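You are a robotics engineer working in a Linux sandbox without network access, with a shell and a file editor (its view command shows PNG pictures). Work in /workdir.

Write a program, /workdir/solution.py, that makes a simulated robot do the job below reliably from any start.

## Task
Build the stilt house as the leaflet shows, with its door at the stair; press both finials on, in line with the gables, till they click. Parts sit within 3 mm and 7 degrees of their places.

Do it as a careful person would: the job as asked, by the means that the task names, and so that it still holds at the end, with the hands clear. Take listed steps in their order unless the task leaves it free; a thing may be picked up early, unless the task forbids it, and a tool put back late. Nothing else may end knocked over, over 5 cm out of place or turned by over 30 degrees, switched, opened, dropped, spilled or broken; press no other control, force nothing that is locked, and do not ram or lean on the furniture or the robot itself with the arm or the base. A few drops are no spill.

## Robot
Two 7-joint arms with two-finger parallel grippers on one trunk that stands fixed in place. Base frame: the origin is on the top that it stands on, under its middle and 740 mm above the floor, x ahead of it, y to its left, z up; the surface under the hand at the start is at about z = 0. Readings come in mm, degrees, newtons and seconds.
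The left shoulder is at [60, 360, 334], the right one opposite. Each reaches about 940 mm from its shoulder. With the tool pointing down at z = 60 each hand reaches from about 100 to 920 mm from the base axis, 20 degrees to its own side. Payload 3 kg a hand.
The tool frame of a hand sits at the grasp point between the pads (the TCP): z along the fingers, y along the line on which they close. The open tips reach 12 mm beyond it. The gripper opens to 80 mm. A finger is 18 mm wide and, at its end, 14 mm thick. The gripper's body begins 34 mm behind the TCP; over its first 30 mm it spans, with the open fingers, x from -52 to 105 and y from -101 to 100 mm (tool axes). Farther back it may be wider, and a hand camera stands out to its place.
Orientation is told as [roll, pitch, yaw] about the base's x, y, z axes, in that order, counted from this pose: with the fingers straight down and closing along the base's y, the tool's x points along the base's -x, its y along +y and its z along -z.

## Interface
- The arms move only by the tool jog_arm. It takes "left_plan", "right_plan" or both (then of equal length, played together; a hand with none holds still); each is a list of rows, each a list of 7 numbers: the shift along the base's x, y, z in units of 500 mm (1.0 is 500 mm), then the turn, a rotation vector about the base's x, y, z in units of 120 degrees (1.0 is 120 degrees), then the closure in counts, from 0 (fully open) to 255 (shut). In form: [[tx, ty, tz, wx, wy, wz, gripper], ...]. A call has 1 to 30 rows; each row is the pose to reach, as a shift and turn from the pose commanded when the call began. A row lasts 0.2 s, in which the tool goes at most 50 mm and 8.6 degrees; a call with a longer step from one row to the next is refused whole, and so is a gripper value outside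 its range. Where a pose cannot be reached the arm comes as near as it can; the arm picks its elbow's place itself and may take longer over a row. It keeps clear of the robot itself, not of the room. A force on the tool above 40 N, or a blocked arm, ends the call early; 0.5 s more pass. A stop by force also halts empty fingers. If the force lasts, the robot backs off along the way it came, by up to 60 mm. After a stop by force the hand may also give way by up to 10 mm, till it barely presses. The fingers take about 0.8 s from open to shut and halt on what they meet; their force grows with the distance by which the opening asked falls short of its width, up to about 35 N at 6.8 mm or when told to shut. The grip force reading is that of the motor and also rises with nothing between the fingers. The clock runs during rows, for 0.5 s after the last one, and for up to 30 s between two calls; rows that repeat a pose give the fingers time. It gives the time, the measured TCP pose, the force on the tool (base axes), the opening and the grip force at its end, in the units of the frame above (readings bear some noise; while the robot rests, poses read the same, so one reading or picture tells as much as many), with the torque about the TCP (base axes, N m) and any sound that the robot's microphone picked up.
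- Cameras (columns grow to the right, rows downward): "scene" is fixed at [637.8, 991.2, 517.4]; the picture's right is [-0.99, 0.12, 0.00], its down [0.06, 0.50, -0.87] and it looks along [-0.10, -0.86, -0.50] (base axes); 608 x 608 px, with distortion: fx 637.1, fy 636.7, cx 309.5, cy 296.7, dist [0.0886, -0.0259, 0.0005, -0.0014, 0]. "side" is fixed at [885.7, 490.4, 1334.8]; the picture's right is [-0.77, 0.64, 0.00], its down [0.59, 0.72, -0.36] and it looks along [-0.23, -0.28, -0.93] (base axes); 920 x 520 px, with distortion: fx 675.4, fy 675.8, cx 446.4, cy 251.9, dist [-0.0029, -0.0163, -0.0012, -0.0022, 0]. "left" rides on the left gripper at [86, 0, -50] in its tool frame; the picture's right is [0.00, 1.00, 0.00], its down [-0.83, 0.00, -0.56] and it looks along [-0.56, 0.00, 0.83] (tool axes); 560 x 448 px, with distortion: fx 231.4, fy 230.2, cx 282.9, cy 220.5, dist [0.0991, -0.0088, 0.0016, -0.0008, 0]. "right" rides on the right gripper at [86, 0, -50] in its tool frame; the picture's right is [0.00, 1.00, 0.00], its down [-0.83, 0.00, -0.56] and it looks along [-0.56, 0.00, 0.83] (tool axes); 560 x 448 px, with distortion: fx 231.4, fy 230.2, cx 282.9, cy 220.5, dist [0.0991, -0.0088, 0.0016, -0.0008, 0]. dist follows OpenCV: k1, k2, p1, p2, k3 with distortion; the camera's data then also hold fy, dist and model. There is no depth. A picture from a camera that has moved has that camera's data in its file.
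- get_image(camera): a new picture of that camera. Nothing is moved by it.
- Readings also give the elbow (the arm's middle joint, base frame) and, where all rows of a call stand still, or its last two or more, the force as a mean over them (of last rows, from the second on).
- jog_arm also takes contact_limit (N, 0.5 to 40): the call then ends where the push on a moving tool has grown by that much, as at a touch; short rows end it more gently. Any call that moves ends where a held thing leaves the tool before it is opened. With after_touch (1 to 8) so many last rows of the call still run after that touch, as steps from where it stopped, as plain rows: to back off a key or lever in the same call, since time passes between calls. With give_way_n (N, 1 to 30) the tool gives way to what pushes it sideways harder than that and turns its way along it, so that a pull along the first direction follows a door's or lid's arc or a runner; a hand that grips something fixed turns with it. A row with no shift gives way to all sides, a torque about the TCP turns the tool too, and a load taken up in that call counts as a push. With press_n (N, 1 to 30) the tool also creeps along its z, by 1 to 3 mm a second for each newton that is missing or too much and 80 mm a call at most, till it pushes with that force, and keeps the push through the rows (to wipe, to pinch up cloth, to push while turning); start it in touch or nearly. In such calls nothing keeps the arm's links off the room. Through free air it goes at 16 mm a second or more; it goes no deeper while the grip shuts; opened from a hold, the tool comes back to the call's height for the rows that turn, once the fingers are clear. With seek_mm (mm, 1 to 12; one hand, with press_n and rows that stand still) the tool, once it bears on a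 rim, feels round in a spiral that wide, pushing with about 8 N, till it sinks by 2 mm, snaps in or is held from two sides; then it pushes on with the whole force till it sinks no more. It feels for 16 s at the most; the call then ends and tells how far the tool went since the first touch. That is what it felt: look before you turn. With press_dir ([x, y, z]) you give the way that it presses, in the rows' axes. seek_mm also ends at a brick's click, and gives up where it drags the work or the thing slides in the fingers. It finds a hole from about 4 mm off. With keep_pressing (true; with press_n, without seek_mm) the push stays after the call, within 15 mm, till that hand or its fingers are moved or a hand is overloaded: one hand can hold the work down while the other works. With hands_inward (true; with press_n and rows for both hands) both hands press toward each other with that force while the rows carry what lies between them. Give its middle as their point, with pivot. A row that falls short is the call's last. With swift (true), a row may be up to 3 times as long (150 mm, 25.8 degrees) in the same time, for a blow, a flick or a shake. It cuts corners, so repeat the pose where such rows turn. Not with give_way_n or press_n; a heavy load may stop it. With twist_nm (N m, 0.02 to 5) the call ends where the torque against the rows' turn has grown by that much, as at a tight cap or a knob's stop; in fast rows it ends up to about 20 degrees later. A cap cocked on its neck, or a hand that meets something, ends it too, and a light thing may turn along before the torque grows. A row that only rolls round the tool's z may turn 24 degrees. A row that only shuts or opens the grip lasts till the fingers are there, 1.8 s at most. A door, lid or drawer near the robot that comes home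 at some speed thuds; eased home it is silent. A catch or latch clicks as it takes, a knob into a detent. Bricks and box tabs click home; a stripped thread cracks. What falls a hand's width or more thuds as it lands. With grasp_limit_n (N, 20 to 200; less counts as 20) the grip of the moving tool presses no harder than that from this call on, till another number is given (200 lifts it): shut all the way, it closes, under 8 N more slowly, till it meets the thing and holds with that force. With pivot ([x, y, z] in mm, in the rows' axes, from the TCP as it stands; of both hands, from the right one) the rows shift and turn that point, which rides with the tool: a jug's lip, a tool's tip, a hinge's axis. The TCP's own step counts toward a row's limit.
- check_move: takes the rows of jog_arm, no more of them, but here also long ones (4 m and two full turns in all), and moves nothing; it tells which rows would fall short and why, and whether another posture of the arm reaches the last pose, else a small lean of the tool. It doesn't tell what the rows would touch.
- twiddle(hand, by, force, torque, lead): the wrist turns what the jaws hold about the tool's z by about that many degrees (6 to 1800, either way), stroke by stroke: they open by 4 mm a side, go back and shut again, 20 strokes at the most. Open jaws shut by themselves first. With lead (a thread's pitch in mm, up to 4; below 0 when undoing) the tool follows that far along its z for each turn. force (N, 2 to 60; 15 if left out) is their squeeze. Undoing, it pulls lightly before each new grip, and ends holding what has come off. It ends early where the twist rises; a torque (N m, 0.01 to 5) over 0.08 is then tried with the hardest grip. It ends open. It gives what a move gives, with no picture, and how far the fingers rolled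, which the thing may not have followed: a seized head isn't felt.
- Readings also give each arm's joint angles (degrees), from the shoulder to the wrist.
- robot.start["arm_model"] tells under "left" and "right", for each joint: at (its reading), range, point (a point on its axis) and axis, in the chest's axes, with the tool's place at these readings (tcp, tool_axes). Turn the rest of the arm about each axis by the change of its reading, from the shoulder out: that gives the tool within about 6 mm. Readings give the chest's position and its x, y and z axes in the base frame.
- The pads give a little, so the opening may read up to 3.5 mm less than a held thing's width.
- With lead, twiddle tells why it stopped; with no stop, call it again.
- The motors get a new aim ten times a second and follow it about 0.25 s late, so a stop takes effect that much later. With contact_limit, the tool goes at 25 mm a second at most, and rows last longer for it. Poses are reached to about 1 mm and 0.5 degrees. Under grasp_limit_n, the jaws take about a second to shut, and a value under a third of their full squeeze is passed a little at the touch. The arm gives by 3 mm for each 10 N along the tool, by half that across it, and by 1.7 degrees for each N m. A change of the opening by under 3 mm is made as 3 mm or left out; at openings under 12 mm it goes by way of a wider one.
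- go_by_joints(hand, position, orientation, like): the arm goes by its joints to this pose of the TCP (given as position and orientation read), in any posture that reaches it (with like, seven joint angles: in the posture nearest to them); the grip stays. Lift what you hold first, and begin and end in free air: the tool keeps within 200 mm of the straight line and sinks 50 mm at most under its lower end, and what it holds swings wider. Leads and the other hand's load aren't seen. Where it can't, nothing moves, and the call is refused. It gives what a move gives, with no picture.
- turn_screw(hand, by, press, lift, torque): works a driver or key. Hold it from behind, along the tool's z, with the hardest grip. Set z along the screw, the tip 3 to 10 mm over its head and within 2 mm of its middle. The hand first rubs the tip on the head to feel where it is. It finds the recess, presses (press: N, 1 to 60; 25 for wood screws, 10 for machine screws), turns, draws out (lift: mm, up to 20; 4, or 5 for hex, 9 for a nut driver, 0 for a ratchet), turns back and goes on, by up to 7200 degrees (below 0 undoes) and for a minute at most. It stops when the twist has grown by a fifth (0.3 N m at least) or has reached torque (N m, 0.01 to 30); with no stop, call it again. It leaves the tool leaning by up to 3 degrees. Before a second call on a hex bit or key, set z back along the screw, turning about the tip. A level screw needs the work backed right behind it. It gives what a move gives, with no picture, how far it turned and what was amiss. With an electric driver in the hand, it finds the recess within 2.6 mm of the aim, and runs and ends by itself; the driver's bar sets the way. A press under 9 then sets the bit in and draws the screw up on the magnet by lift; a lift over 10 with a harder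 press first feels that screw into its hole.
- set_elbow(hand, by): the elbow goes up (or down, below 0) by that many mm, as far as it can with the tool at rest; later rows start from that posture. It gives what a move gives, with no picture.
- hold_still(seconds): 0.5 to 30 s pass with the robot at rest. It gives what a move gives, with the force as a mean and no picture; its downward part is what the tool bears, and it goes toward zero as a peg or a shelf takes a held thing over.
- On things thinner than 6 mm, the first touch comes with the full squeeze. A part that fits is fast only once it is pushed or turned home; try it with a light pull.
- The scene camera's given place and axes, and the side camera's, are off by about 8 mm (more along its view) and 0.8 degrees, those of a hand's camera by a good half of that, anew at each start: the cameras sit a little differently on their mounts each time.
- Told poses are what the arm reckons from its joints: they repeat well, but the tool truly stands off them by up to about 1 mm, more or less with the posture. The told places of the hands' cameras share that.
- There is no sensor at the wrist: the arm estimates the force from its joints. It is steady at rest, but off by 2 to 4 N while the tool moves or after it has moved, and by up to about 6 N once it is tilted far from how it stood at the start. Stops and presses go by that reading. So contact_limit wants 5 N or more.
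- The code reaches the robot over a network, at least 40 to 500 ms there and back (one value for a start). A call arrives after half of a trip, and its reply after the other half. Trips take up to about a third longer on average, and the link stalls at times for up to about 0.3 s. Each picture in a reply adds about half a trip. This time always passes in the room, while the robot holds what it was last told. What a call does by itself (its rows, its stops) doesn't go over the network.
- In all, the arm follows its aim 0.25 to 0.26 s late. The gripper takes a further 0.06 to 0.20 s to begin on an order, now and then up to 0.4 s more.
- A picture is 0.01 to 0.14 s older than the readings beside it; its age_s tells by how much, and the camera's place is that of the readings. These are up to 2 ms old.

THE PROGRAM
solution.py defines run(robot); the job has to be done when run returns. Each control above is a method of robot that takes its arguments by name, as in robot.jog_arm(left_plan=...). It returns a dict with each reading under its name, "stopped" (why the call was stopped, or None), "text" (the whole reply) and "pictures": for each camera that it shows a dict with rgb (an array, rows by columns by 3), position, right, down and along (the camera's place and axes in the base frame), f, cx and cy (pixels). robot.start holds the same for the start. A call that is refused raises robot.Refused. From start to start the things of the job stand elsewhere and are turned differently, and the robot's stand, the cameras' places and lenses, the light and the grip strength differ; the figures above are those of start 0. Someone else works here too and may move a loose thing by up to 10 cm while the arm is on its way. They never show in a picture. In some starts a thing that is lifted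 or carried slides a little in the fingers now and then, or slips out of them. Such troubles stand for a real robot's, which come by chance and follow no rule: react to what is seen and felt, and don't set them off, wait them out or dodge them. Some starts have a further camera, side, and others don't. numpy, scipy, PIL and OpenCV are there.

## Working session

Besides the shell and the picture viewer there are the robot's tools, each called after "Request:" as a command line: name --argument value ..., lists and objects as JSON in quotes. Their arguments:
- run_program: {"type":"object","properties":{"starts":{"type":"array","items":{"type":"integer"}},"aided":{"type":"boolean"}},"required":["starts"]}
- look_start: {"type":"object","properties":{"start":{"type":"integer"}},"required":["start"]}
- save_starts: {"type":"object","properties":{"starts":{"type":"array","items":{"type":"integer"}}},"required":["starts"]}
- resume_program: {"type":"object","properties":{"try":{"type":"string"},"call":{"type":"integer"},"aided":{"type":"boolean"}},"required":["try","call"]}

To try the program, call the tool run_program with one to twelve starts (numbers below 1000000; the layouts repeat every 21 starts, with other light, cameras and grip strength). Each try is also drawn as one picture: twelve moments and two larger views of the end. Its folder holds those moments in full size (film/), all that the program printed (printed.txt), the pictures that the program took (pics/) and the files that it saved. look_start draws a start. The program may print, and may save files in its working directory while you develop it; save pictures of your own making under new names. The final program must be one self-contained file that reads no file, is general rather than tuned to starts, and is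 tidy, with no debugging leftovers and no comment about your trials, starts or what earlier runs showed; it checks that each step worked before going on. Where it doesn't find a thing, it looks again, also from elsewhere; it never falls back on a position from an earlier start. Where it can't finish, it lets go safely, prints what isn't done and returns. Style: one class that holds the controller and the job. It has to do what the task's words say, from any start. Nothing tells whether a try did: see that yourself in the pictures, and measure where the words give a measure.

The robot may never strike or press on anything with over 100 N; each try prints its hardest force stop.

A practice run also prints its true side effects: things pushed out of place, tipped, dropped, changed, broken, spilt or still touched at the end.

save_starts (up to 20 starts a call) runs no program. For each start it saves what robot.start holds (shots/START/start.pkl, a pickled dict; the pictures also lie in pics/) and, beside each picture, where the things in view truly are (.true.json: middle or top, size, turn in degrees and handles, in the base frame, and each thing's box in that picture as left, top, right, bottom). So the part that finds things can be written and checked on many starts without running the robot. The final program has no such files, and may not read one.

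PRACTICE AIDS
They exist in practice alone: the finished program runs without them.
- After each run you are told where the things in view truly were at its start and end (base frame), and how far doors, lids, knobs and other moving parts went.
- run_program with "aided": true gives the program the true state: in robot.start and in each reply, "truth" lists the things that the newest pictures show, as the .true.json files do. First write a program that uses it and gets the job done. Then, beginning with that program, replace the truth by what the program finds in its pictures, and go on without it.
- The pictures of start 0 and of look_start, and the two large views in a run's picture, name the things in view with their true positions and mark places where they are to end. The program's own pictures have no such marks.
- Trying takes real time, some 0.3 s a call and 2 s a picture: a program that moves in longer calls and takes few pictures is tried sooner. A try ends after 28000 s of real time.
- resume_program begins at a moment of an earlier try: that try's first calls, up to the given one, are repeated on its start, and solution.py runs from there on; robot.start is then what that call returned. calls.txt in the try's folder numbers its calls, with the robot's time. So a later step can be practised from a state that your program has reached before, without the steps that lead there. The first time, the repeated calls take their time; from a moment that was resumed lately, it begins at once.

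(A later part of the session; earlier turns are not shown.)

```bash
cd /workdir/dev; cat > /tmp/q.py <<'E'
import sys; sys.path.insert(0,'/workdir/dev')
from rp import *
import os
run,R,SN=records('055_start232'); ims=[]
for lo,hi in ((38,45),(57,64),(94,101)):
    for n in range(lo,hi):
        name,kw,rep=R[n]
        if name=='get_image':
            im=cv2.cvtColor(decode(rep)['pictures'][kw['camera']]['rgb'],cv2.COLOR_RGB2BGR)[170:370,180:380]; ims.append(cv2.resize((255*(im/255)**.7).astype(np.uint8),(500,500),interpolation=cv2.INTER_CUBIC))
        else: print(n,name,len(kw.get('left_plan',[])),rep['left_position'],rep['left_orientation'],rep['left_gripper_width'],rep['left_wrist_force'],rep['stopped'])
os.remove('/workdir/v/a.png'); cv2.imwrite('/workdir/v/a.png',np.hstack(ims))
E
python /tmp/q.py
```

```text
38 jog_arm 16 [523.0, 206.1, 61.1] [-10.8, 71.7, 82.7] 37.1 [-0.6, -2.3, 0.5] None
40 jog_arm 1 [522.9, 205.3, 60.0] [-12.9, 72.2, 79.7] 37.1 [-2.2, -1.8, -0.3] None
41 jog_arm 12 [525.7, 148.1, 42.9] [-10.6, 72.3, 82.4] 37.1 [-0.7, -1.2, 0.3] None
42 jog_arm 1 [525.8, 148.2, 43.0] [-10.7, 72.3, 82.3] 0.0 [-0.6, -1.2, 0.1] None
43 jog_arm 1 [525.8, 148.2, 42.9] [-10.6, 72.3, 82.3] 37.1 [-0.6, -1.4, 0.2] None
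44 jog_arm 7 [522.4, 205.6, 61.1] [-10.7, 72.3, 82.3] 37.1 [-2.3, -3.3, -0.9] None
57 jog_arm 16 [539.7, 199.6, 61.3] [-18.6, 73.5, 61.7] 26.1 [-1.9, -2.1, -0.8] None
59 jog_arm 1 [535.6, 200.8, 61.5] [-20.3, 73.6, 62.2] 26.1 [-0.6, -1.0, -1.3] None
60 jog_arm 12 [529.2, 142.7, 45.7] [-18.6, 73.4, 63.8] 26.1 [-0.1, -0.5, -0.7] None
61 jog_arm 1 [529.1, 142.7, 45.5] [-18.0, 73.7, 64.4] 0.0 [0.1, -1.1, -0.6] None
62 jog_arm 1 [529.1, 142.7, 45.5] [-18.0, 73.7, 64.4] 26.1 [0.0, -1.2, -0.7] None
63 jog_arm 8 [536.4, 199.8, 61.5] [-18.0, 73.7, 64.4] 26.1 [-0.7, -1.8, -2.6] None
94 jog_arm 15 [539.8, 194.9, 60.8] [-8.8, 70.3, 79.2] 35.9 [-1.6, -1.5, -1.1] None
96 jog_arm 1 [538.1, 193.7, 60.6] [-10.0, 69.9, 78.8] 35.9 [-1.3, -1.6, -0.1] None
97 jog_arm 10 [536.9, 147.7, 43.4] [-8.8, 70.2, 80.4] 35.9 [-1.5, -1.2, 0.8] None
98 jog_arm 1 [537.0, 147.8, 43.4] [-8.9, 70.2, 80.4] 0.0 [-1.6, -1.0, 0.7] None
99 jog_arm 1 [537.0, 147.8, 43.3] [-8.8, 70.2, 80.4] 35.9 [-1.6, -1.1, 0.7] None
100 jog_arm 8 [536.9, 194.7, 60.1] [-8.9, 70.2, 80.3] 35.9 [-1.3, -4.1, -2.2] None
```

View /workdir/v/a.png

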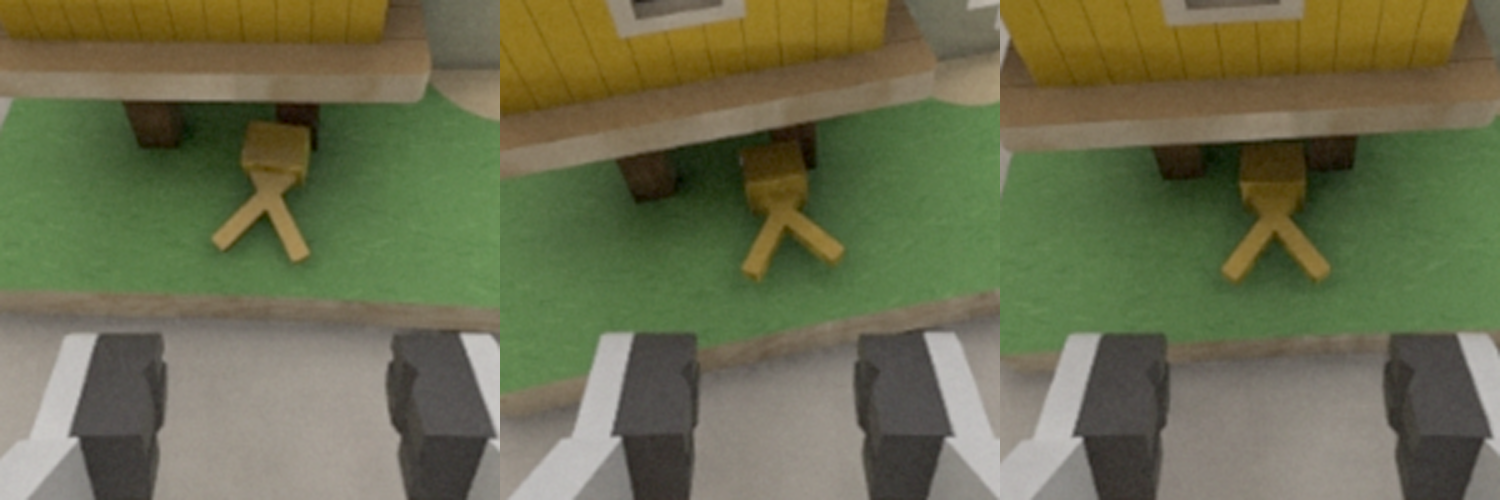

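```bash
cd /workdir/dev; cat > /tmp/e2.py <<'E'
from ed import *
method('p8','rough_grasps','''
    def rough_grasps(self, thing):
        """Grips on a small part as it lies, drawn by lot from all sides. The pads may turn it as they shut.

        A grip is the better, the farther within their rims and the more nearly opposite they meet it.
        """
        if thing.shape.radius >= self.SMALL:
            return []
        points, boxes, grasps = self.points(thing), self.hand_boxes(10), []
        draws = self.random.uniform((-25, -40, 0, -6.5, 0, 2), (25, 75, 360, 6.5, 0, 9.5), (24000, 6))
        draws[::2, 0] = 0
        turns = Rotation.from_euler("xyz", draws[:, :3], degrees=True).as_rotvec(degrees=True)
        tools = (self.pose(self.random.choice(points, len(draws)), turns) @ self.TOOL_DOWN
                 @ self.pose(-draws[:, 3:]))
        lacks = np.maximum(max(1.2, self.lowest(thing) + 1.2) - self.least(boxes[:2], tools, 2),
                           2.5 - self.least(boxes[2:], tools, 2))
        tools[:, 2, 3] += lacks.clip(0)
        for tool in tools[lacks < 8]:
            seen = self.carry(inv(tool), points)
            seen = seen[(abs(seen[:, 0]) < 10) & (seen[:, 2] < 13)]
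            if len(seen):
                low, high = seen[:, 1].min(), seen[:, 1].max()
                touches = [seen[abs(seen[:, 1] - side) < 0.8, ::2] for side in (low, high)]
                bite = min(np.minimum(9 - abs(each[:, 0]), 12 - each[:, 1]).max() for each in touches)
                skew = cdist(*touches).min() / (high - low + 2)
                if bite > 1.5 and skew < 0.6:
                    grasps.append(Record(tool=inv(thing.pose) @ tool @ self.pose((0, (low + high) / 2, 0)),
                                         width=high - low, rough=True,
                                         cost=40 + 40 * max(0, 5 - bite) + 200 * skew))
        return grasps
''')
sub('p90','''                    thing.pose = self.raised(found.pose, max(0, -self.lowest(found)))
''','''                    thing.pose = self.grounded(found)
''')
sub('p90','''    def landed(self, thing):
''','''    def grounded(self, thing):
        """The pose of a part that is seen within the table, or a little over it or a ledge, put right."""
        points = self.points(thing)
        gap = (points[:, 2] - self.levels(points, self.ledges(self.standing(thing)))).min()
        return self.raised(thing.pose, -gap if 0 < gap < 4 else max(0, -self.lowest(thing)))

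    def landed(self, thing):
''')
E
PYTHONPATH=. python /tmp/e2.py; cat > /tmp/q.py <<'E'
import sys; sys.path.insert(0,'/workdir/dev')
from rp import *
from collections import Counter
for cp in (36,75):
    b=from_cp(f'/workdir/runs/055_start232/cp_{cp}.pkl'); t=[x for x in b.of_kind('finial') if not x.seat][0]
    print(b.middle(t),b.lowest(t)); t.pose=b.grounded(t); print(b.middle(t),b.lowest(t), 'roof end',b.corners(b.of_kind('roof')[0])[:,1].max())
    for a in b.arms.values(): a.vain=[]
    for k in range(2):
        t0=time.time(); G=b.rough_grasps(t); t1=time.time(); known={}
        O=[o for o in b.options(t,[t.pose],list(b.arms.values()),G,known,True)]
        print(len(G),len(O),'%.1f %.1f'%(t1-t0,time.time()-t1))
        for o in O[:6]: print('  ',o.arm.name,'c%.0f g%.0f w%.1f l%.0f'%(o.cost,o.grasp.cost,o.grasp.width,b.lean(t.pose@o.grasp.tool,(0,0,-1))),(t.pose@o.grasp.tool)[:3,3],b.in_reach(t,o,known))
E
python /tmp/q.py
```

```text
[529.09 143.27  25.49] 17.314182319129927
[529.09 143.27  25.49] 17.314182319129927 roof end 146.81968111250325
5266 32 1.2 3.6
   left c607 g42 w16.4 l71 [529.41 146.15  40.13] True
   left c637 g76 w16.6 l69 [529.1  147.22  38.88] True
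   left c646 g41 w16.4 l74 [528.8  138.96  43.19] True
   right c651 g42 w16.4 l71 [529.41 146.15  40.13] False
   left c652 g88 w16.3 l70 [530.05 147.91  39.82] True
   left c658 g73 w16.9 l73 [530.82 145.58  41.99] True
5211 12 1.2 3.7
   left c632 g60 w16.8 l72 [528.84 143.79  41.82] True
   left c665 g88 w17.1 l72 [528.64 142.49  43.08] True
   right c675 g60 w16.8 l72 [528.84 143.79  41.82] False
   left c678 g117 w16.7 l74 [530.36 144.98  43.66] True
   left c695 g96 w17.5 l71 [528.25 143.46  40.13] True
   right c708 g88 w17.1 l72 [528.64 142.49  43.08] FalseTraceback (most recent call last):
  File "/tmp/q.py", line 5, in <module>
    b=from_cp(f'/workdir/runs/055_start232/cp_{cp}.pkl'); t=[x for x in b.of_kind('finial') if not x.seat][0]
                                                            ~~~~~~~~~~~~~~~~~~~~~~~~~~~~~~~~~~~~~~~~~~~~~~^^^
IndexError: list index out of range
```

```bash
cd /workdir; sed -i 's/for _ in range(8):/for _ in range(5):/' /tmp/m2.py; dev/build.sh dev /tmp/m2.py
```

```text
(no output)
```

Request:
resume_program --try "053_start232" --call 624

```text
start 232: the program ran to its end; ended at 1612 s after 109 calls; force stops 0; side effects: none; picture: runs/056_start232/film.png
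truly, at the start (base frame, mm): garden board middle [519.0, 75.0, 9.0], turned -91.0 degrees; stilt middle [592.0, -245.0, 42.0], turned 90.0 degrees; stilt middle [544.0, -245.0, 42.0], turned 90.0 degrees; stilt middle [496.0, -245.0, 42.0], turned 90.0 degrees; stilt middle [448.0, -245.0, 42.0], turned 90.0 degrees; house floor middle [644.0, 275.0, 18.0], turned -1.0 degrees; window wall middle [558.0, -110.0, 37.0], turned 90.0 degrees; door wall middle [613.0, -110.0, 37.0], turned 90.0 degrees; gable middle [503.0, -110.0, 58.0], turned 90.0 degrees; gable middle [448.0, -110.0, 58.0], turned 90.0 degrees; tiled stair middle [446.0, 569.0, 29.0], turned 52.0 degrees; model jar middle [324.0, 386.0, 17.0], turned -50.0 degrees; house roof middle [464.0, 355.0, 45.0], turned 79.0 degrees; crossed finial middle [638.0, 508.0, 8.0], turned 103.0 degrees; crossed finial middle [324.0, 461.0, 8.0], turned -37.0 degrees; leaflet middle [236.0, -10.0, 133.0], turned 104.0 degrees
truly, at the end (base frame, mm): garden board middle [519.0, 75.0, 9.0], turned -91.0 degrees; stilt middle [520.0, 31.0, 41.0], turned -90.0 degrees; stilt middle [563.0, 119.0, 41.0], turned 90.0 degrees; stilt middle [562.0, 30.0, 42.0], turned 89.0 degrees; house floor middle [541.0, 75.0, 84.0], turned -90.0 degrees; window wall middle [577.0, 74.0, 95.0], turned 89.0 degrees; door wall middle [506.0, 75.0, 95.0], turned 89.0 degrees; gable middle [542.0, 135.0, 116.0], turned 179.0 degrees; gable middle [541.0, 16.0, 116.0], turned -1.0 degrees; tiled stair middle [465.0, 76.0, 42.0], turned -91.0 degrees; model jar middle [456.0, 29.0, 30.0], turned 153.0 degrees; house roof middle [541.0, 74.0, 151.0], turned -91.0 degrees; crossed finial middle [542.0, 131.0, 205.0], turned 89.0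 degrees; crossed finial middle [541.0, 17.0, 205.0], turned 89.0 degrees; leaflet middle [236.0, -10.0, 133.0], turned 104.0 degrees
Trying again: the finial may have been laid down askew.
END clock 1611 cpu 44 real 265 calls 109
MISHAPS [('finial', 1)] OPEN []
```

```bash
cd /workdir/dev; cp -r ../src /tmp/src_056; sed -i "s/round(b.lean(plan.pick.low.tool,(0,0,-1)))),/round(b.lean(plan.pick.low.tool,(0,0,-1))),round(plan.grasp.cost)),/; s/'rough',sum(bool(r\[4\] and r\[4\]\[2\]) for r in Q))/'rough',sum(bool(r[4] and r[4][2]) for r in Q),'weak',sum(bool(r[4] and r[4][2] and r[4][4]>130) for r in Q))/" t35.py; export OMP_NUM_THREADS=1 OPENBLAS_NUM_THREADS=1; time N=6 timeout 570 python t35.py /tmp/u2.pkl
```

```text
-30 -10 9 / 21 rough 9 weak 2
-10 0 20 / 31 rough 20 weak 5
0 10 22 / 27 rough 21 weak 5
10 60 46 / 47 rough 40 weak 0
cpu 6.8 15.287867546081543
real	7m22.948s
user	11m59.229s
sys	0m0.745s
```

```bash
cd /workdir/dev; export OMP_NUM_THREADS=1 OPENBLAS_NUM_THREADS=1; for k in jar stair; do echo $k old; SRC=/tmp/src_053 KIND=$k N=2 timeout 200 python t35.py /tmp/u_${k}0.pkl;  echo $k new; KIND=$k N=2 timeout 200 python t35.py /tmp/u_${k}1.pkl; done
```

```text
jar old
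-30 -10 1 / 5 rough 1 weak 1
-10 0 3 / 5 rough 2 weak 2
0 10 7 / 9 rough 2 weak 2
10 60 23 / 23 rough 2 weak 2
cpu 1.5 4.21526837348938
jar new
-30 -10 2 / 5 rough 2 weak 0
-10 0 4 / 5 rough 4 weak 1
0 10 8 / 9 rough 6 weak 1
10 60 23 / 23 rough 7 weak 0
cpu 4.9 13.493937969207764
stair old
-30 -10 0 / 2 rough 0 weak 0
-10 0 1 / 3 rough 1 weak 1
0 10 3 / 6 rough 2 weak 2
10 60 26 / 31 rough 9 weak 7
cpu 1.9 7.7659080028533936
stair new
-30 -10 2 / 2 rough 2 weak 1
-10 0 3 / 3 rough 3 weak 1
0 10 6 / 6 rough 6 weak 2
10 60 29 / 31 rough 24 weak 1
cpu 3.2 7.413516998291016
```

```bash
cd /workdir; cat > /tmp/m3.py <<'E'
# test only: lets small parts fall on the board as near to the house as the hand gets
_insert = B.insert
def near_house(s, arm, rng):
    t = arm.load; found = []
    for _ in range(400):
        p = rng.uniform(-92, 92, 2); out = max(abs(p[0]) - 71, abs(p[1] - 23) - (59 if t.kind == 'finial' else 48))
        if not 3 < out < 32: continue
        T = s.spun(rng.uniform(0, 360)) @ s.pose(turn=(rng.uniform(-10, 10), rng.uniform(-30, 65), 0)) @ s.TOOL_DOWN @ arm.grasp
        q = s.changed(t, pose=T); T = s.moved(T, (*(s.carry(s.board.pose, np.array([*p, 0]))[:2] - s.middle(q)[:2]), rng.uniform(35, 75) - s.lowest(q)))
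        if s.hand_gap(T @ inv(arm.grasp), arm.width + 10, s.standing(t)) > 4 and not s.overlap(t, T, s.standing(t)): found.append((out, T))
    for out, T in sorted(found, key=lambda x: x[0]):
        if plan := s.plan_move(t, [T]): return plan, T, out
    return None, None, None
def insert(s, arm, seat, twin):
    seat.forced = getattr(seat, 'forced', 0) + 1
    if seat.forced <= {'finial': 2, 'jar': 1, 'stair': 1}.get(seat.kind, 0):
        plan, T, out = near_house(s, arm, np.random.default_rng(s.robot.n))
        if plan:
            t = arm.load; s.travel(arm, plan.place.top); s.glide(arm, plan.place.low.tool, 10, contact_limit=12); s.release(arm, plan.place)
            print('DROP injected at', s.middle(t), 'out %.0f' % out); seat.mishaps -= 1; t.pose = s.landed(t); s.lose(t, 'was dropped for a test')
    _insert(s, arm, seat, twin)
B.insert = insert
def _where(s, r, c, t):
    p = s.carry(inv(s.board.pose), s.middle(t)); print('  FOUND', t.kind, p, 'out %.0f' % max(abs(p[0]) - 71, abs(p[1] - 23) - 59))
wrap('seek', _where)
wrap('close_on', lambda s, r, c, arm, t, g, poses: print('  GRIP', t.kind, 'rough' if g.rough else 'plain', 'g%.0f w%.1f' % (g.cost, g.width), r, arm.opening))
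E
dev/build.sh dev /tmp/m3.py
```

```text
(no output)
```

Request:
run_program --starts '[244,245,246,247,248,249,250,251]'

```text
start 244: the program ran to its end; ended at 1695 s after 728 calls; force stops 0; side effects: none; picture: runs/057_start244/film.png
truly, at the start (base frame, mm): garden board middle [511.0, 95.0, 9.0], turned 88.0 degrees; stilt middle [592.0, -245.0, 42.0], turned 90.0 degrees; stilt middle [544.0, -245.0, 42.0], turned 90.0 degrees; stilt middle [496.0, -245.0, 42.0], turned 90.0 degrees; stilt middle [448.0, -245.0, 42.0], turned 90.0 degrees; house floor middle [664.0, 320.0, 18.0], turned 142.0 degrees; window wall middle [558.0, -110.0, 37.0], turned 90.0 degrees; door wall middle [613.0, -110.0, 37.0], turned 90.0 degrees; gable middle [503.0, -110.0, 58.0], turned 90.0 degrees; gable middle [448.0, -110.0, 58.0], turned 90.0 degrees; tiled stair middle [691.0, 532.0, 29.0], turned 42.0 degrees; model jar middle [392.0, 469.0, 17.0], turned 106.0 degrees; house roof middle [472.0, 334.0, 45.0], turned -133.0 degrees; crossed finial middle [249.0, 334.0, 8.0], turned 151.0 degrees; crossed finial middle [447.0, 477.0, 8.0], turned 53.0 degrees
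truly, at the end (base frame, mm): garden board middle [511.0, 95.0, 9.0], turned 87.0 degrees; stilt middle [465.0, 53.0, 41.0], turned 87.0 degrees; stilt middle [469.0, 141.0, 42.0], turned 87.0 degrees; stilt middle [507.0, 51.0, 42.0], turned -93.0 degrees; stilt middle [511.0, 139.0, 42.0], turned -93.0 degrees; house floor middle [487.0, 96.0, 84.0], turned 87.0 degrees; window wall middle [452.0, 97.0, 95.0], turned 87.0 degrees; door wall middle [523.0, 94.0, 95.0], turned 87.0 degrees; gable middle [484.0, 37.0, 116.0], turned -3.0 degrees; gable middle [490.0, 155.0, 116.0], turned 177.0 degrees; tiled stair middle [566.0, 92.0, 43.0], turned -92.0 degrees; model jar middle [575.0, 139.0, 30.0], turned 172.0 degrees; house roof middle [487.0, 96.0, 151.0], turned 87.0 degrees; crossed finial middle [541.0, 53.0, 26.0], turned -172.0 degrees; crossed finial middle [484.0, 39.0, 205.0], turned -92.0 degrees
Trying again: the jar was dropped for a test.
Trying again: the stair was dropped for a test.
Trying again: the roof is not where it was.
Trying again: the finial was dropped for a test.
Trying again: the finial was dropped for a test.
Trying again: the finial may have been laid down askew.
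Trying again: the left hand finds no way.
Trying again: the finial had to be laid down as it hung.
Trying again: the finial was dropped for a test.
Trying again: the finial was dropped for a test.
Trying again: the finial cannot be gripped.
Trying again: the finial cannot be gripped.
Trying again: the finial cannot be gripped.
Trying again: the finial cannot be gripped.
Not done, since the finial cannot be gripped. Not in place: finial.
END clock 1695 cpu 577 real 2100 calls 728
MISHAPS [('roof', 1), ('finial', 3), ('finial', 20)] OPEN ['finial']

start 245: the program ran to its end; ended at 603 s after 294 calls; force stops 0; side effects: none; picture: runs/057_start245/film.png
truly, at the start (base frame, mm): garden board middle [633.0, 83.0, 9.0], turned 3.0 degrees; stilt middle [592.0, -245.0, 42.0], turned 90.0 degrees; stilt middle [544.0, -245.0, 42.0], turned 90.0 degrees; stilt middle [496.0, -245.0, 42.0], turned 90.0 degrees; stilt middle [448.0, -245.0, 42.0], turned 90.0 degrees; house floor middle [630.0, 421.0, 18.0], turned 31.0 degrees; window wall middle [558.0, -110.0, 37.0], turned 90.0 degrees; door wall middle [613.0, -110.0, 37.0], turned 90.0 degrees; gable middle [503.0, -110.0, 58.0], turned 90.0 degrees; gable middle [448.0, -110.0, 58.0], turned 90.0 degrees; tiled stair middle [286.0, 453.0, 29.0], turned 15.0 degrees; model jar middle [632.0, 225.0, 17.0], turned -90.0 degrees; house roof middle [460.0, 315.0, 45.0], turned 87.0 degrees; crossed finial middle [486.0, 137.0, 8.0], turned 171.0 degrees; crossed finial middle [302.0, 376.0, 8.0], turned 39.0 degrees; leaflet middle [231.0, 73.0, 133.0], turned 100.0 degrees
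truly, at the end (base frame, mm): garden board middle [634.0, 83.0, 9.0], turned 3.0 degrees; stilt middle [588.0, 125.0, 42.0], turned 93.0 degrees; stilt middle [676.0, 130.0, 42.0], turned -87.0 degrees; stilt middle [590.0, 83.0, 42.0], turned -176.0 degrees; stilt middle [678.0, 87.0, 42.0], turned -177.0 degrees; house floor middle [633.0, 106.0, 84.0], turned 3.0 degrees; window wall middle [632.0, 142.0, 95.0], turned -177.0 degrees; door wall middle [635.0, 71.0, 95.0], turned -177.0 degrees; gable middle [574.0, 103.0, 116.0], turned 93.0 degrees; gable middle [693.0, 109.0, 116.0], turned 93.0 degrees; tiled stair middle [286.0, 453.0, 29.0], turned 15.0 degrees; model jar middle [659.0, 98.0, 31.0], turned -46.0 degrees; house roof middle [460.0, 315.0, 45.0], turned 87.0 degrees; crossed finial middle [486.0, 137.0, 8.0], turned 171.0 degrees; crossed finial middle [302.0, 376.0, 8.0], turned 39.0 degrees
Trying again: the jar was dropped for a test.
Not done, since the jar is not found again. Not in place: jar, stair, roof, finial, finial.
END clock 603 cpu 86 real 700 calls 294
MISHAPS [] OPEN ['jar', 'stair', 'roof', 'finial', 'finial']

start 246: the program ran to its end; ended at 1494 s after 621 calls; force stops 0; side effects: hut roof on the floor; picture: runs/057_start246/film.png
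truly, at the start (base frame, mm): garden board middle [551.0, 65.0, 9.0], turned 5.0 degrees; stilt middle [592.0, -245.0, 42.0], turned 90.0 degrees; stilt middle [544.0, -245.0, 42.0], turned 90.0 degrees; stilt middle [496.0, -245.0, 42.0], turned 90.0 degrees; stilt middle [448.0, -245.0, 42.0], turned 90.0 degrees; house floor middle [656.0, 509.0, 18.0], turned -84.0 degrees; window wall middle [558.0, -110.0, 37.0], turned 90.0 degrees; door wall middle [613.0, -110.0, 37.0], turned 90.0 degrees; gable middle [503.0, -110.0, 58.0], turned 90.0 degrees; gable middle [448.0, -110.0, 58.0], turned 90.0 degrees; tiled stair middle [713.0, 342.0, 29.0], turned 80.0 degrees; model jar middle [283.0, 291.0, 17.0], turned -135.0 degrees; house roof middle [574.0, 317.0, 45.0], turned 87.0 degrees; crossed finial middle [411.0, 478.0, 8.0], turned 3.0 degrees; crossed finial middle [234.0, 442.0, 8.0], turned -28.0 degrees; leaflet middle [246.0, -2.0, 133.0], turned 86.0 degrees
truly, at the end (base frame, mm): garden board middle [552.0, 65.0, 9.0], turned 5.0 degrees; stilt middle [508.0, 63.0, 42.0], turned -175.0 degrees; stilt middle [505.0, 105.0, 42.0], turned -84.0 degrees; stilt middle [592.0, 113.0, 42.0], turned 96.0 degrees; stilt middle [596.0, 71.0, 42.0], turned -85.0 degrees; house floor middle [551.0, 88.0, 84.0], turned 5.0 degrees; window wall middle [548.0, 125.0, 95.0], turned -175.0 degrees; door wall middle [554.0, 52.0, 95.0], turned 5.0 degrees; gable middle [494.0, 98.0, 110.0], turned 149.0 degrees; gable middle [709.0, 139.0, 3.0], turned 114.0 degrees; tiled stair middle [557.0, 11.0, 42.0], turned 5.0 degrees; model jar middle [605.0, 7.0, 30.0], turned -122.0 degrees; house roof middle [825.0, 221.0, -695.0], turned 58.0 degrees; crossed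 finial middle [542.0, 389.0, 10.0], turned 74.0 degrees; crossed finial middle [503.0, 34.0, 24.0], turned -109.0 degrees
Trying again: the stilt is not felt where it was seen.
Trying again: the stilt has left the fingers.
Trying again: the jar was dropped for a test.
Trying again: the jar may have been laid down askew.
Trying again: the stair was dropped for a test.
Trying again: the finial was dropped for a test.
Trying again: the finial may have been laid down askew.
Trying again: the finial was dropped for a test.
Not done, since the roof is not found again. Not in place: roof, finial, finial.
END clock 1494 cpu 243 real 1560 calls 621
MISHAPS [('stilt', 1), ('stilt', 1), ('jar', 1), ('finial', 1)] OPEN ['roof', 'finial', 'finial']

start 247: the program ran to its end; ended at 1292 s after 577 calls; force stops 0; side effects: none; picture: runs/057_start247/film.png
truly, at the start (base frame, mm): garden board middle [523.0, 101.0, 9.0], turned -170.0 degrees; stilt middle [592.0, -245.0, 42.0], turned 90.0 degrees; stilt middle [544.0, -245.0, 42.0], turned 90.0 degrees; stilt middle [496.0, -245.0, 42.0], turned 90.0 degrees; stilt middle [448.0, -245.0, 42.0], turned 90.0 degrees; house floor middle [646.0, 444.0, 18.0], turned 126.0 degrees; window wall middle [558.0, -110.0, 37.0], turned 90.0 degrees; door wall middle [613.0, -110.0, 37.0], turned 90.0 degrees; gable middle [503.0, -110.0, 58.0], turned 90.0 degrees; gable middle [448.0, -110.0, 58.0], turned 90.0 degrees; tiled stair middle [518.0, 477.0, 29.0], turned -134.0 degrees; model jar middle [452.0, 537.0, 17.0], turned -107.0 degrees; house roof middle [461.0, 349.0, 45.0], turned 89.0 degrees; crossed finial middle [305.0, 371.0, 8.0], turned -137.0 degrees; crossed finial middle [632.0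, 265.0, 8.0], turned 71.0 degrees; leaflet middle [274.0, 113.0, 133.0], turned 89.0 degrees
truly, at the end (base frame, mm): garden board middle [524.0, 102.0, 9.0], turned -171.0 degrees; stilt middle [574.0, 66.0, 41.0], turned -80.0 degrees; stilt middle [487.0, 51.0, 41.0], turned 100.0 degrees; stilt middle [568.0, 107.0, 42.0], turned -170.0 degrees; stilt middle [481.0, 93.0, 42.0], turned -172.0 degrees; house floor middle [527.0, 79.0, 84.0], turned -171.0 degrees; window wall middle [532.0, 44.0, 95.0], turned 9.0 degrees; door wall middle [521.0, 114.0, 95.0], turned -171.0 degrees; gable middle [586.0, 88.0, 116.0], turned 99.0 degrees; gable middle [468.0, 70.0, 116.0], turned 99.0 degrees; tiled stair middle [515.0, 155.0, 42.0], turned -171.0 degrees; model jar middle [467.0, 156.0, 30.0], turned -26.0 degrees; house roof middle [530.0, 52.0, 159.0], turned 9.0 degrees; crossed finial middle [305.0, 371.0, 8.0], turned -137.0 degrees; crossed finial middle [605.0, 95.0, 28.0], turned 178.0 degrees; leaflet middle [274.0, 113.0, 133.0], turned 89.0 degrees
Trying again: the jar was dropped for a test.
Trying again: the jar may have been laid down askew.
Trying again: the jar is not felt where it was seen.
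Trying again: the stair was dropped for a test.
Trying again: the finial was dropped for a test.
Trying again: the finial was dropped for a test.
Trying again: the finial cannot be gripped.
Trying again: the roof cannot be gripped.
Not done, since the roof is not found again. Not in place: roof, finial, finial.
END clock 1292 cpu 287 real 1428 calls 577
MISHAPS [('jar', 2), ('roof', 4), ('finial', 4)] OPEN ['roof', 'finial', 'finial']

start 248: the program ran to its end; ended at 1410 s after 609 calls; force stops 0; side effects: none; picture: runs/057_start248/film.png
truly, at the start (base frame, mm): garden board middle [619.0, 81.0, 9.0], turned 165.0 degrees; stilt middle [592.0, -245.0, 42.0], turned 90.0 degrees; stilt middle [544.0, -245.0, 42.0], turned 90.0 degrees; stilt middle [496.0, -245.0, 42.0], turned 90.0 degrees; stilt middle [448.0, -245.0, 42.0], turned 90.0 degrees; house floor middle [616.0, 313.0, 18.0], turned -168.0 degrees; window wall middle [558.0, -110.0, 37.0], turned 90.0 degrees; door wall middle [613.0, -110.0, 37.0], turned 90.0 degrees; gable middle [503.0, -110.0, 58.0], turned 90.0 degrees; gable middle [448.0, -110.0, 58.0], turned 90.0 degrees; tiled stair middle [420.0, 472.0, 29.0], turned -96.0 degrees; model jar middle [527.0, 510.0, 17.0], turned 175.0 degrees; house roof middle [433.0, 312.0, 45.0], turned -61.0 degrees; crossed finial middle [588.0, 428.0, 8.0], turned 48.0 degrees; crossed finial middle [429.0, 119.0, 8.0], turned -87.0 degrees; leaflet middle [215.0, 35.0, 133.0], turned 88.0 degrees
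truly, at the end (base frame, mm): garden board middle [621.0, 81.0, 9.0], turned 165.0 degrees; stilt middle [651.0, 29.0, 42.0], turned 75.0 degrees; stilt middle [567.0, 50.0, 42.0], turned 75.0 degrees; stilt middle [683.0, 66.0, 24.0], turned 132.0 degrees; stilt middle [579.0, 92.0, 42.0], turned 165.0 degrees; house floor middle [629.0, 78.0, 81.0], turned 170.0 degrees; window wall middle [635.0, 55.0, 108.0], turned 170.0 degrees; door wall middle [631.0, 115.0, 70.0], turned -10.0 degrees; gable middle [699.0, 84.0, 84.0], turned 93.0 degrees; gable middle [587.0, 104.0, 127.0], turned 93.0 degrees; tiled stair middle [420.0, 472.0, 29.0], turned -96.0 degrees; model jar middle [512.0, 450.0, 13.0], turned 105.0 degrees; house roof middle [330.0, 360.0, 45.0], turned -1.0 degrees; crossed finial middle [588.0, 428.0, 8.0], turned 48.0 degrees; crossed finial middle [691.0, 479.0, 8.0], turned 2.0 degrees
Trying again: the jar was dropped for a test.
Trying again: the window wall cannot be gripped.
Trying again: the window wall had to be drawn out.
Trying again: the window wall is not felt where it was seen.
Trying again: the window wall cannot be gripped.
Trying again: the window wall cannot be gripped.
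Trying again: the window wall had to be drawn out.
Trying again: the window wall had to be drawn out.
Not done, since the window wall is not found again. Not in place: window wall, gable, gable, jar, stair, roof, finial, finial.
END clock 1410 cpu 506 real 1689 calls 609
MISHAPS [('window wall', 16)] OPEN ['window wall', 'gable', 'gable', 'jar', 'stair', 'roof', 'finial', 'finial']

start 249: the program ran to its end; ended at 1889 s after 727 calls; force stops 0; side effects: none; picture: runs/057_start249/film.png
truly, at the start (base frame, mm): garden board middle [486.0, 65.0, 9.0], turned 3.0 degrees; stilt middle [592.0, -245.0, 42.0], turned 90.0 degrees; stilt middle [544.0, -245.0, 42.0], turned 90.0 degrees; stilt middle [496.0, -245.0, 42.0], turned 90.0 degrees; stilt middle [448.0, -245.0, 42.0], turned 90.0 degrees; house floor middle [541.0, 288.0, 18.0], turned -34.0 degrees; window wall middle [558.0, -110.0, 37.0], turned 90.0 degrees; door wall middle [613.0, -110.0, 37.0], turned 90.0 degrees; gable middle [503.0, -110.0, 58.0], turned 90.0 degrees; gable middle [448.0, -110.0, 58.0], turned 90.0 degrees; tiled stair middle [482.0, 536.0, 29.0], turned -102.0 degrees; model jar middle [407.0, 294.0, 17.0], turned 41.0 degrees; house roof middle [624.0, 500.0, 45.0], turned -65.0 degrees; crossed finial middle [337.0, 382.0, 8.0], turned -103.0 degrees; crossed finial middle [260.0, 453.0, 8.0], turned -148.0 degrees; leaflet middle [265.0, 39.0, 133.0], turned 91.0 degrees
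truly, at the end (base frame, mm): garden board middle [487.0, 65.0, 9.0], turned 3.0 degrees; stilt middle [441.0, 107.0, 42.0], turned 93.0 degrees; stilt middle [531.0, 70.0, 42.0], turned -85.0 degrees; stilt middle [529.0, 112.0, 42.0], turned 94.0 degrees; stilt middle [443.0, 65.0, 42.0], turned -177.0 degrees; house floor middle [486.0, 88.0, 84.0], turned 3.0 degrees; window wall middle [484.0, 123.0, 95.0], turned -177.0 degrees; door wall middle [489.0, 53.0, 95.0], turned 4.0 degrees; gable middle [427.0, 85.0, 116.0], turned 93.0 degrees; gable middle [546.0, 91.0, 116.0], turned 93.0 degrees; tiled stair middle [490.0, 12.0, 42.0], turned 3.0 degrees; model jar middle [523.0, 213.0, 14.0], turned -127.0 degrees; house roof middle [487.0, 88.0, 151.0], turned 3.0 degrees; crossed finial middle [377.0, 181.0, 8.0], turned 1.0 degrees; crossed finial middle [430.0, 85.0, 205.0], turned 4.0 degrees
Trying again: the stilt has slid too far in the fingers.
Trying again: the stilt has left the fingers.
Trying again: the jar was dropped for a test.
Trying again: the jar may have been laid down askew.
Trying again: the stair was dropped for a test.
Trying again: the stair may have been laid down askew.
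Trying again: the finial was dropped for a test.
Trying again: the finial was dropped for a test.
Trying again: the finial may have been laid down askew.
Trying again: the finial cannot be gripped.
Trying again: the finial cannot be gripped.
Trying again: the finial cannot be gripped.
Trying again: the finial cannot be gripped.
Not done, since the finial cannot be gripped. Not in place: finial.
END clock 1889 cpu 523 real 2157 calls 727
MISHAPS [('stilt', 2), ('jar', 1), ('stair', 1), ('finial', 1), ('finial', 20)] OPEN ['finial']

start 250: the program ran to its end; ended at 696 s after 342 calls; force stops 0; side effects: hut jar on the floor; picture: runs/057_start250/film.png
truly, at the start (base frame, mm): garden board middle [452.0, 136.0, 9.0], turned 11.0 degrees; stilt middle [492.0, -195.0, 42.0], turned 90.0 degrees; stilt middle [444.0, -195.0, 42.0], turned 90.0 degrees; stilt middle [396.0, -195.0, 42.0], turned 90.0 degrees; stilt middle [348.0, -195.0, 42.0], turned 90.0 degrees; house floor middle [513.0, 345.0, 18.0], turned 96.0 degrees; window wall middle [458.0, -60.0, 37.0], turned 90.0 degrees; door wall middle [513.0, -60.0, 37.0], turned 90.0 degrees; gable middle [403.0, -60.0, 58.0], turned 90.0 degrees; gable middle [348.0, -60.0, 58.0], turned 90.0 degrees; tiled stair middle [547.0, 595.0, 29.0], turned -131.0 degrees; model jar middle [167.0, 576.0, 17.0], turned -120.0 degrees; house roof middle [369.0, 382.0, 45.0], turned -102.0 degrees; crossed finial middle [499.0, 507.0, 8.0], turned -16.0 degrees; crossed finial middle [222.0, 344.0, 8.0], turned 18.0 degrees; leaflet middle [207.0, 48.0, 133.0], turned 92.0 degrees
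truly, at the end (base frame, mm): garden board middle [454.0, 136.0, 9.0], turned 10.0 degrees; stilt middle [403.0, 171.0, 42.0], turned 100.0 degrees; stilt middle [490.0, 187.0, 42.0], turned 100.0 degrees; stilt middle [411.0, 130.0, 42.0], turned -170.0 degrees; stilt middle [497.0, 146.0, 42.0], turned -170.0 degrees; house floor middle [451.0, 158.0, 84.0], turned -170.0 degrees; window wall middle [444.0, 193.0, 95.0], turned -170.0 degrees; door wall middle [457.0, 124.0, 95.0], turned -170.0 degrees; gable middle [509.0, 169.0, 116.0], turned -80.0 degrees; gable middle [392.0, 148.0, 116.0], turned 100.0 degrees; tiled stair middle [547.0, 595.0, 29.0], turned -131.0 degrees; model jar middle [1187.0, 292.0, -726.0], turned -59.0 degrees; house roof middle [369.0, 382.0, 45.0], turned -102.0 degrees; crossed finial middle [499.0, 507.0, 8.0], turned -16.0 degrees; crossed finial middle [222.0, 344.0, 8.0], turned 18.0 degrees
Trying again: the gable has left the fingers.
Trying again: the jar was dropped for a test.
Not done, since the jar is not found again. Not in place: jar, stair, roof, finial, finial.
END clock 696 cpu 120 real 839 calls 342
MISHAPS [('gable', 1)] OPEN ['jar', 'stair', 'roof', 'finial', 'finial']

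start 251: the program ran to its end; ended at 1382 s after 662 calls; force stops 0; side effects: none; picture: runs/057_start251/film.png
truly, at the start (base frame, mm): garden board middle [557.0, 94.0, 9.0], turned 80.0 degrees; stilt middle [592.0, -245.0, 42.0], turned 90.0 degrees; stilt middle [544.0, -245.0, 42.0], turned 90.0 degrees; stilt middle [496.0, -245.0, 42.0], turned 90.0 degrees; stilt middle [448.0, -245.0, 42.0], turned 90.0 degrees; house floor middle [646.0, 300.0, 18.0], turned 27.0 degrees; window wall middle [558.0, -110.0, 37.0], turned 90.0 degrees; door wall middle [613.0, -110.0, 37.0], turned 90.0 degrees; gable middle [503.0, -110.0, 58.0], turned 90.0 degrees; gable middle [448.0, -110.0, 58.0], turned 90.0 degrees; tiled stair middle [671.0, 521.0, 29.0], turned -2.0 degrees; model jar middle [367.0, 478.0, 17.0], turned -84.0 degrees; house roof middle [469.0, 336.0, 45.0], turned 86.0 degrees; crossed finial middle [519.0, 512.0, 8.0], turned 58.0 degrees; crossed finial middle [633.0, 435.0, 8.0], turned -29.0 degrees; leaflet middle [242.0, 156.0, 133.0], turned 86.0 degrees
truly, at the end (base frame, mm): garden board middle [558.0, 94.0, 9.0], turned 80.0 degrees; stilt middle [507.0, 58.0, 42.0], turned 81.0 degrees; stilt middle [522.0, 144.0, 41.0], turned -10.0 degrees; stilt middle [549.0, 51.0, 42.0], turned 80.0 degrees; stilt middle [564.0, 138.0, 42.0], turned 170.0 degrees; house floor middle [540.0, 98.0, 89.0], turned -100.0 degrees; window wall middle [510.0, 103.0, 107.0], turned 80.0 degrees; door wall middle [577.0, 91.0, 93.0], turned 80.0 degrees; gable middle [536.0, 38.0, 121.0], turned -10.0 degrees; gable middle [558.0, 155.0, 121.0], turned 169.0 degrees; tiled stair middle [611.0, 85.0, 42.0],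 turned 80.0 degrees; model jar middle [627.0, 129.0, 30.0], turned 3.0 degrees; house roof middle [554.0, 97.0, 155.0], turned -100.0 degrees; crossed finial middle [519.0, 512.0, 8.0], turned 58.0 degrees; crossed finial middle [626.0, -34.0, 17.0], turned -15.0 degrees; leaflet middle [242.0, 156.0, 133.0], turned 86.0 degrees
Trying again: the stilt has left the fingers.
Trying again: the stilt has left the fingers.
Trying again: the left hand finds no way.
Trying again: the jar was dropped for a test.
Trying again: the jar has left the fingers.
Trying again: the stair is not where it was.
Trying again: the stair was dropped for a test.
Trying again: the stair has slid too far in the fingers.
Trying again: the finial was dropped for a test.
Not done, since the window wall is not found again. Not in place: window wall, roof, finial, finial.
END clock 1382 cpu 229 real 1510 calls 661
MISHAPS [('stilt', 1), ('stilt', 2), ('jar', 1), ('stair', 2)] OPEN ['window wall', 'roof', 'finial', 'finial']
```

```bash
cd /workdir; for s in 246 247 248 251; do echo "### $s"; awk '/DROP inj/{p=1} p' runs/057_start$s/log.txt | grep -E "DROP|FOUND|GRIP|MISS|stopped| plan |^== |Trying" | cut -c1-150 | head -${N:-46} | awk -v s=$s '{ if (s==246 && NR<=22) next; print }'; done
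```

```text
### 246
 plan right c90 w32 lean 30/30 open 52/38
  GRIP stair plain g6 w32.0 True 31.6
== roof 11 @call 490 t=1155
 plan left c2 w16 lean 0/0 open 36/32
  GRIP roof plain g0 w16.0 True 15.6
== finial 12 @call 513 t=1205
 plan left c91 w16 lean 40/50 open 36/32
  GRIP finial plain g13 w16.0 True 15.5
DROP injected at [636.2 140.2  61.9] out 19
 [527] MISS finial by lose m0.82 at [636.2 140.2  25.2] 
Trying again: the finial was dropped for a test.
  FOUND finial [90.1 50.5 27.2] out 19
== finial 12 @call 536 t=1269
 plan left c135 w5.3981786193239145 lean 34/34 open 25/21
  GRIP finial rough g79 w5.4 True 3.1
   [550] jog_arm stopped=stopped in row 9 (left hand): the force on the tool changed by as much as was asked; the commanded pose now lies on the row's
 [552] MISS finial by lose m0.53 at [540.  390.   11.8] 
Trying again: the finial may have been laid down askew.
  FOUND finial [ 19.4 323.8  10.9] out 242
== finial 12 @call 565 t=1346
 plan left c92 w16 lean 40/50 open 36/32
  GRIP finial plain g13 w16.0 True 15.6
   [584] jog_arm stopped=None heard: thud
DROP injected at [486.3  16.4  56.8] out 5
### 247
DROP injected at [583.1 152.9  89.8] out 15
 [252] MISS jar by lose m0.66 at [583.1 152.9  82.2] 
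Trying again: the jar was dropped for a test.
  FOUND jar [-104.9 -174.1   16.7] out 138
== jar 9 @call 266 t=512
 plan left c133 w29 lean 51/25 open 49/45
  GRIP jar plain g36 w29.0 True 26.9
 [279] MISS jar by lose m0.25 at [660.  390.   15.8] 
Trying again: the jar may have been laid down askew.
  FOUND jar [-171.6 -254.6   14.4] out 219
== jar 9 @call 293 t=593
 plan left c120 w29 lean 46/30 open 34/45
   [298] jog_arm stopped=None left hand out of reach, approached as far as the arm can: row 1 (row 1: the arm is stretched; short by 5.0 mm and 0.0 de
  GRIP jar plain g5 w29.0 False 34.0
 [299] MISS jar by lose m0.52 at [649.8 381.8  13.5] 
Trying again: the jar is not felt where it was seen.
  FOUND jar [-172.  -254.6   14.6] out 219
== jar 9 @call 313 t=636
 plan left c74 w29 lean 27/50 open 49/45
  GRIP jar plain g8 w29.0 True 27.2
   [330] jog_arm stopped=stopped in row 9 (left hand): the force on the tool changed by as much as was asked; the commanded pose now lies on the row's
 plan left c66 w29 lean 10/10 open 49/45
  GRIP jar plain g8 w29.0 True 27.2
   [350] jog_arm stopped=stopped in row 7 (left hand): the force on the tool changed by as much as was asked; the commanded pose now lies on the row's
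== stair 10 @call 356 t=756
 plan left c100 w32 lean 50/50 open 52/48
  GRIP stair plain g9 w32.0 True 31.6
   [370] jog_arm stopped=stopped in row 9 (left hand): the force on the tool changed by as much as was asked; the commanded pose now lies on the row's
 plan left c81 w32 lean 30/30 open 52/38
  GRIP stair plain g6 w32.0 True 31.5
DROP injected at [596.7 164.7 105.5] out 25
 [391] MISS stair by lose m0.75 at [596.7 164.7  61.3] 
Trying again: the stair was dropped for a test.
  FOUND stair [ -94.7 -139.1   28.2] out 103
== stair 10 @call 405 t=867
 plan left c1 w32 lean 0/0 open 52/48
  GRIP stair plain g0 w32.0 True 32.0
   [419] jog_arm stopped=stopped in row 9 (left hand): the force on the tool changed by as much as was asked; the commanded pose now lies on the row's
 plan left c77 w32 lean 30/30 open 52/38
  GRIP stair plain g6 w32.0 True 31.5
   [439] jog_arm stopped=stopped in row 7 (left hand): the force on the tool changed by as much as was asked; the commanded pose now lies on the row's
== roof 11 @call 445 t=958
 plan left c2 w16 lean 0/0 open 36/32
  GRIP roof plain g0 w16.0 True 15.9
== finial 12 @call 469 t=1004
 plan left c93 w16 lean 40/50 open 36/32
### 248
DROP injected at [552.5 131.2  52.9] out 8
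 [265] MISS jar by lose m0.65 at [552.5 131.2  52.9] 
Trying again: the jar was dropped for a test.
  FOUND jar [181.6 -60.6  14.7] out 111
 [279] MISS gable by check_things m0.16 at [557.4  75.6 116.5] 
  FOUND gable [ 39.3  -6.9 128.3] out -29
 [303] MISS window wall by check_things m0.05 at [605.8  25.1  94.9] 
 [303] MISS gable by check_things m0.08 at [671.9  44.  116.5] 
  FOUND window wall [-20.8  25.4 109.1] out -50
  FOUND gable [-77.5 -20.   90.1] out 6
== window wall 5 @call 349 t=737
 plan left c8 w16 lean 0/0 open 36/32
  GRIP finial plain g6 w16.0 True 15.7
 plan left c15 w29 lean 8/8 open 49/45
  GRIP jar plain g8 w29.0 True 27.0
   [383] jog_arm stopped=stopped in row 9 (left hand): the force on the tool changed by as much as was asked; the commanded pose now lies on the row's
 plan left c15 w16 lean 10/10 open 36/32
  GRIP roof plain g6 w16.0 True 16.0
   [400] jog_arm stopped=stopped in row 9 (left hand): the force on the tool changed by as much as was asked; the commanded pose now lies on the row's
 plan left c6 w16 lean 0/0 open 36/32
  GRIP finial plain g6 w16.0 True 15.7
   [413] jog_arm stopped=stopped in row 9 (left hand): the force on the tool changed by as much as was asked; the commanded pose now lies on the row's
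 [415] MISS window wall by lose m0.73 at [634.3  52.5 108.6] 
Trying again: the window wall cannot be gripped.
  FOUND window wall [-21.   25.3 108.4] out -50
== window wall 5 @call 428 t=942
 plan left c0 w0 lean 24/24 open 0/0
   [434] jog_arm stopped=stopped in row 11 (left hand): the force on the tool changed by as much as was asked; the commanded pose now lies on the row'
 [435] MISS window wall by lose m0.77 at [629.5  46.6 125.1] 
Trying again: the window wall had to be drawn out.
  FOUND window wall [-22.   23.6 107.8] out -49
== window wall 5 @call 448 t=987
 plan left c160 w50 lean 47/47 open 56/56
   [453] jog_arm stopped=stopped in row 10 (left hand): the force on the tool changed by as much as was asked; the commanded pose now lies on the row'
  GRIP window wall plain g107 w50.0 False 56.0
 [454] MISS window wall by lose m0.29 at [635.5  53.8 108.3] 
Trying again: the window wall is not felt where it was seen.
  FOUND window wall [-20.7  21.7 108.8] out -50
 [467] MISS gable by check_things m0.77 at [585.   99.6 127.6] 
 [467] MISS gable by check_things m0.51 at [700.5  81.7  90. ] 
  FOUND gable [ 37.6 -13.  127.3] out -23
  FOUND gable [-76.4 -21.9  84.2] out 5
== window wall 5 @call 493 t=1079
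 [493] MISS window wall by lose m0.75 at [634.9  56.  108.9] 
Trying again: the window wall cannot be gripped.
  FOUND window wall [-20.7  21.7 108.3] out -50
### 251
DROP injected at [475.   96.4  84.3] out 12
 [353] MISS jar by lose m0.66 at [475.   96.4  76. ] 
Trying again: the jar was dropped for a test.
  FOUND jar [-24.  118.7  14.4] out 37
== jar 9 @call 366 t=725
 plan right c88 w29 lean 19/19 open 43/45
  GRIP jar plain g8 w29.0 True 27.3
   [378] jog_arm stopped=stopped in row 14 (right hand): the held thing left the tool; the commanded pose is now the measured one heard: thud
 [379] MISS jar by lose m0.67 at [ 653.7 -202.6  102.2] held
Trying again: the jar has left the fingers.
  FOUND jar [-284.3  -29.3   13.9] out 213
== jar 9 @call 391 t=784
 plan right c49 w29 lean 35/35 open 45/45
  GRIP jar plain g8 w29.0 True 27.3
  GRIP jar plain g29 w29.0 True 27.3
== stair 10 @call 435 t=886
 plan left c112 w32 lean 40/40 open 52/38
 [439] MISS stair by lose m0.02 at [676.8 523.6  28.5] 
Trying again: the stair is not where it was.
  FOUND stair [510.8 -34.2  28.7] out 440
== stair 10 @call 454 t=921
 plan left c112 w32 lean 40/40 open 52/38
  GRIP stair plain g6 w32.0 True 31.5
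DROP injected at [459.4  19.9 102.1] out 19
 [469] MISS stair by lose m0.87 at [459.4  19.9 102.1] 
Trying again: the stair was dropped for a test.
  FOUND stair [-105.2  173.1    9.9] out 91
== stair 10 @call 479 t=980
 plan right c60 w32 lean 24/24 open 48/48
  GRIP stair plain g42 w32.0 True 31.9
  GRIP stair plain g6 w32.0 True 31.5
   [519] jog_arm stopped=stopped in row 8 (left hand): the force on the tool changed by as much as was asked; the commanded pose now lies on the row's
Trying again: the stair has slid too far in the fingers.
== stair 10 @call 522 t=1083
   [530] jog_arm stopped=stopped in row 9 (left hand): the force on the tool changed by as much as was asked; the commanded pose now lies on the row's
 plan left c81 w32 lean 30/30 open 52/38
  GRIP stair plain g6 w32.0 True 31.5
== roof 11 @call 561 t=1160
 plan left c4 w16 lean 0/0 open 36/32
  GRIP roof plain g0 w16.0 True 16.0
== finial 12 @call 586 t=1212
 plan left c92 w16 lean 40/50 open 36/32
  GRIP finial plain g13 w16.0 True 15.5
DROP injected at [583.6  13.   76.9] out 4
 [601] MISS finial by lose m0.83 at [583.6  13.   76.9] 
Trying again: the finial was dropped for a test.
```

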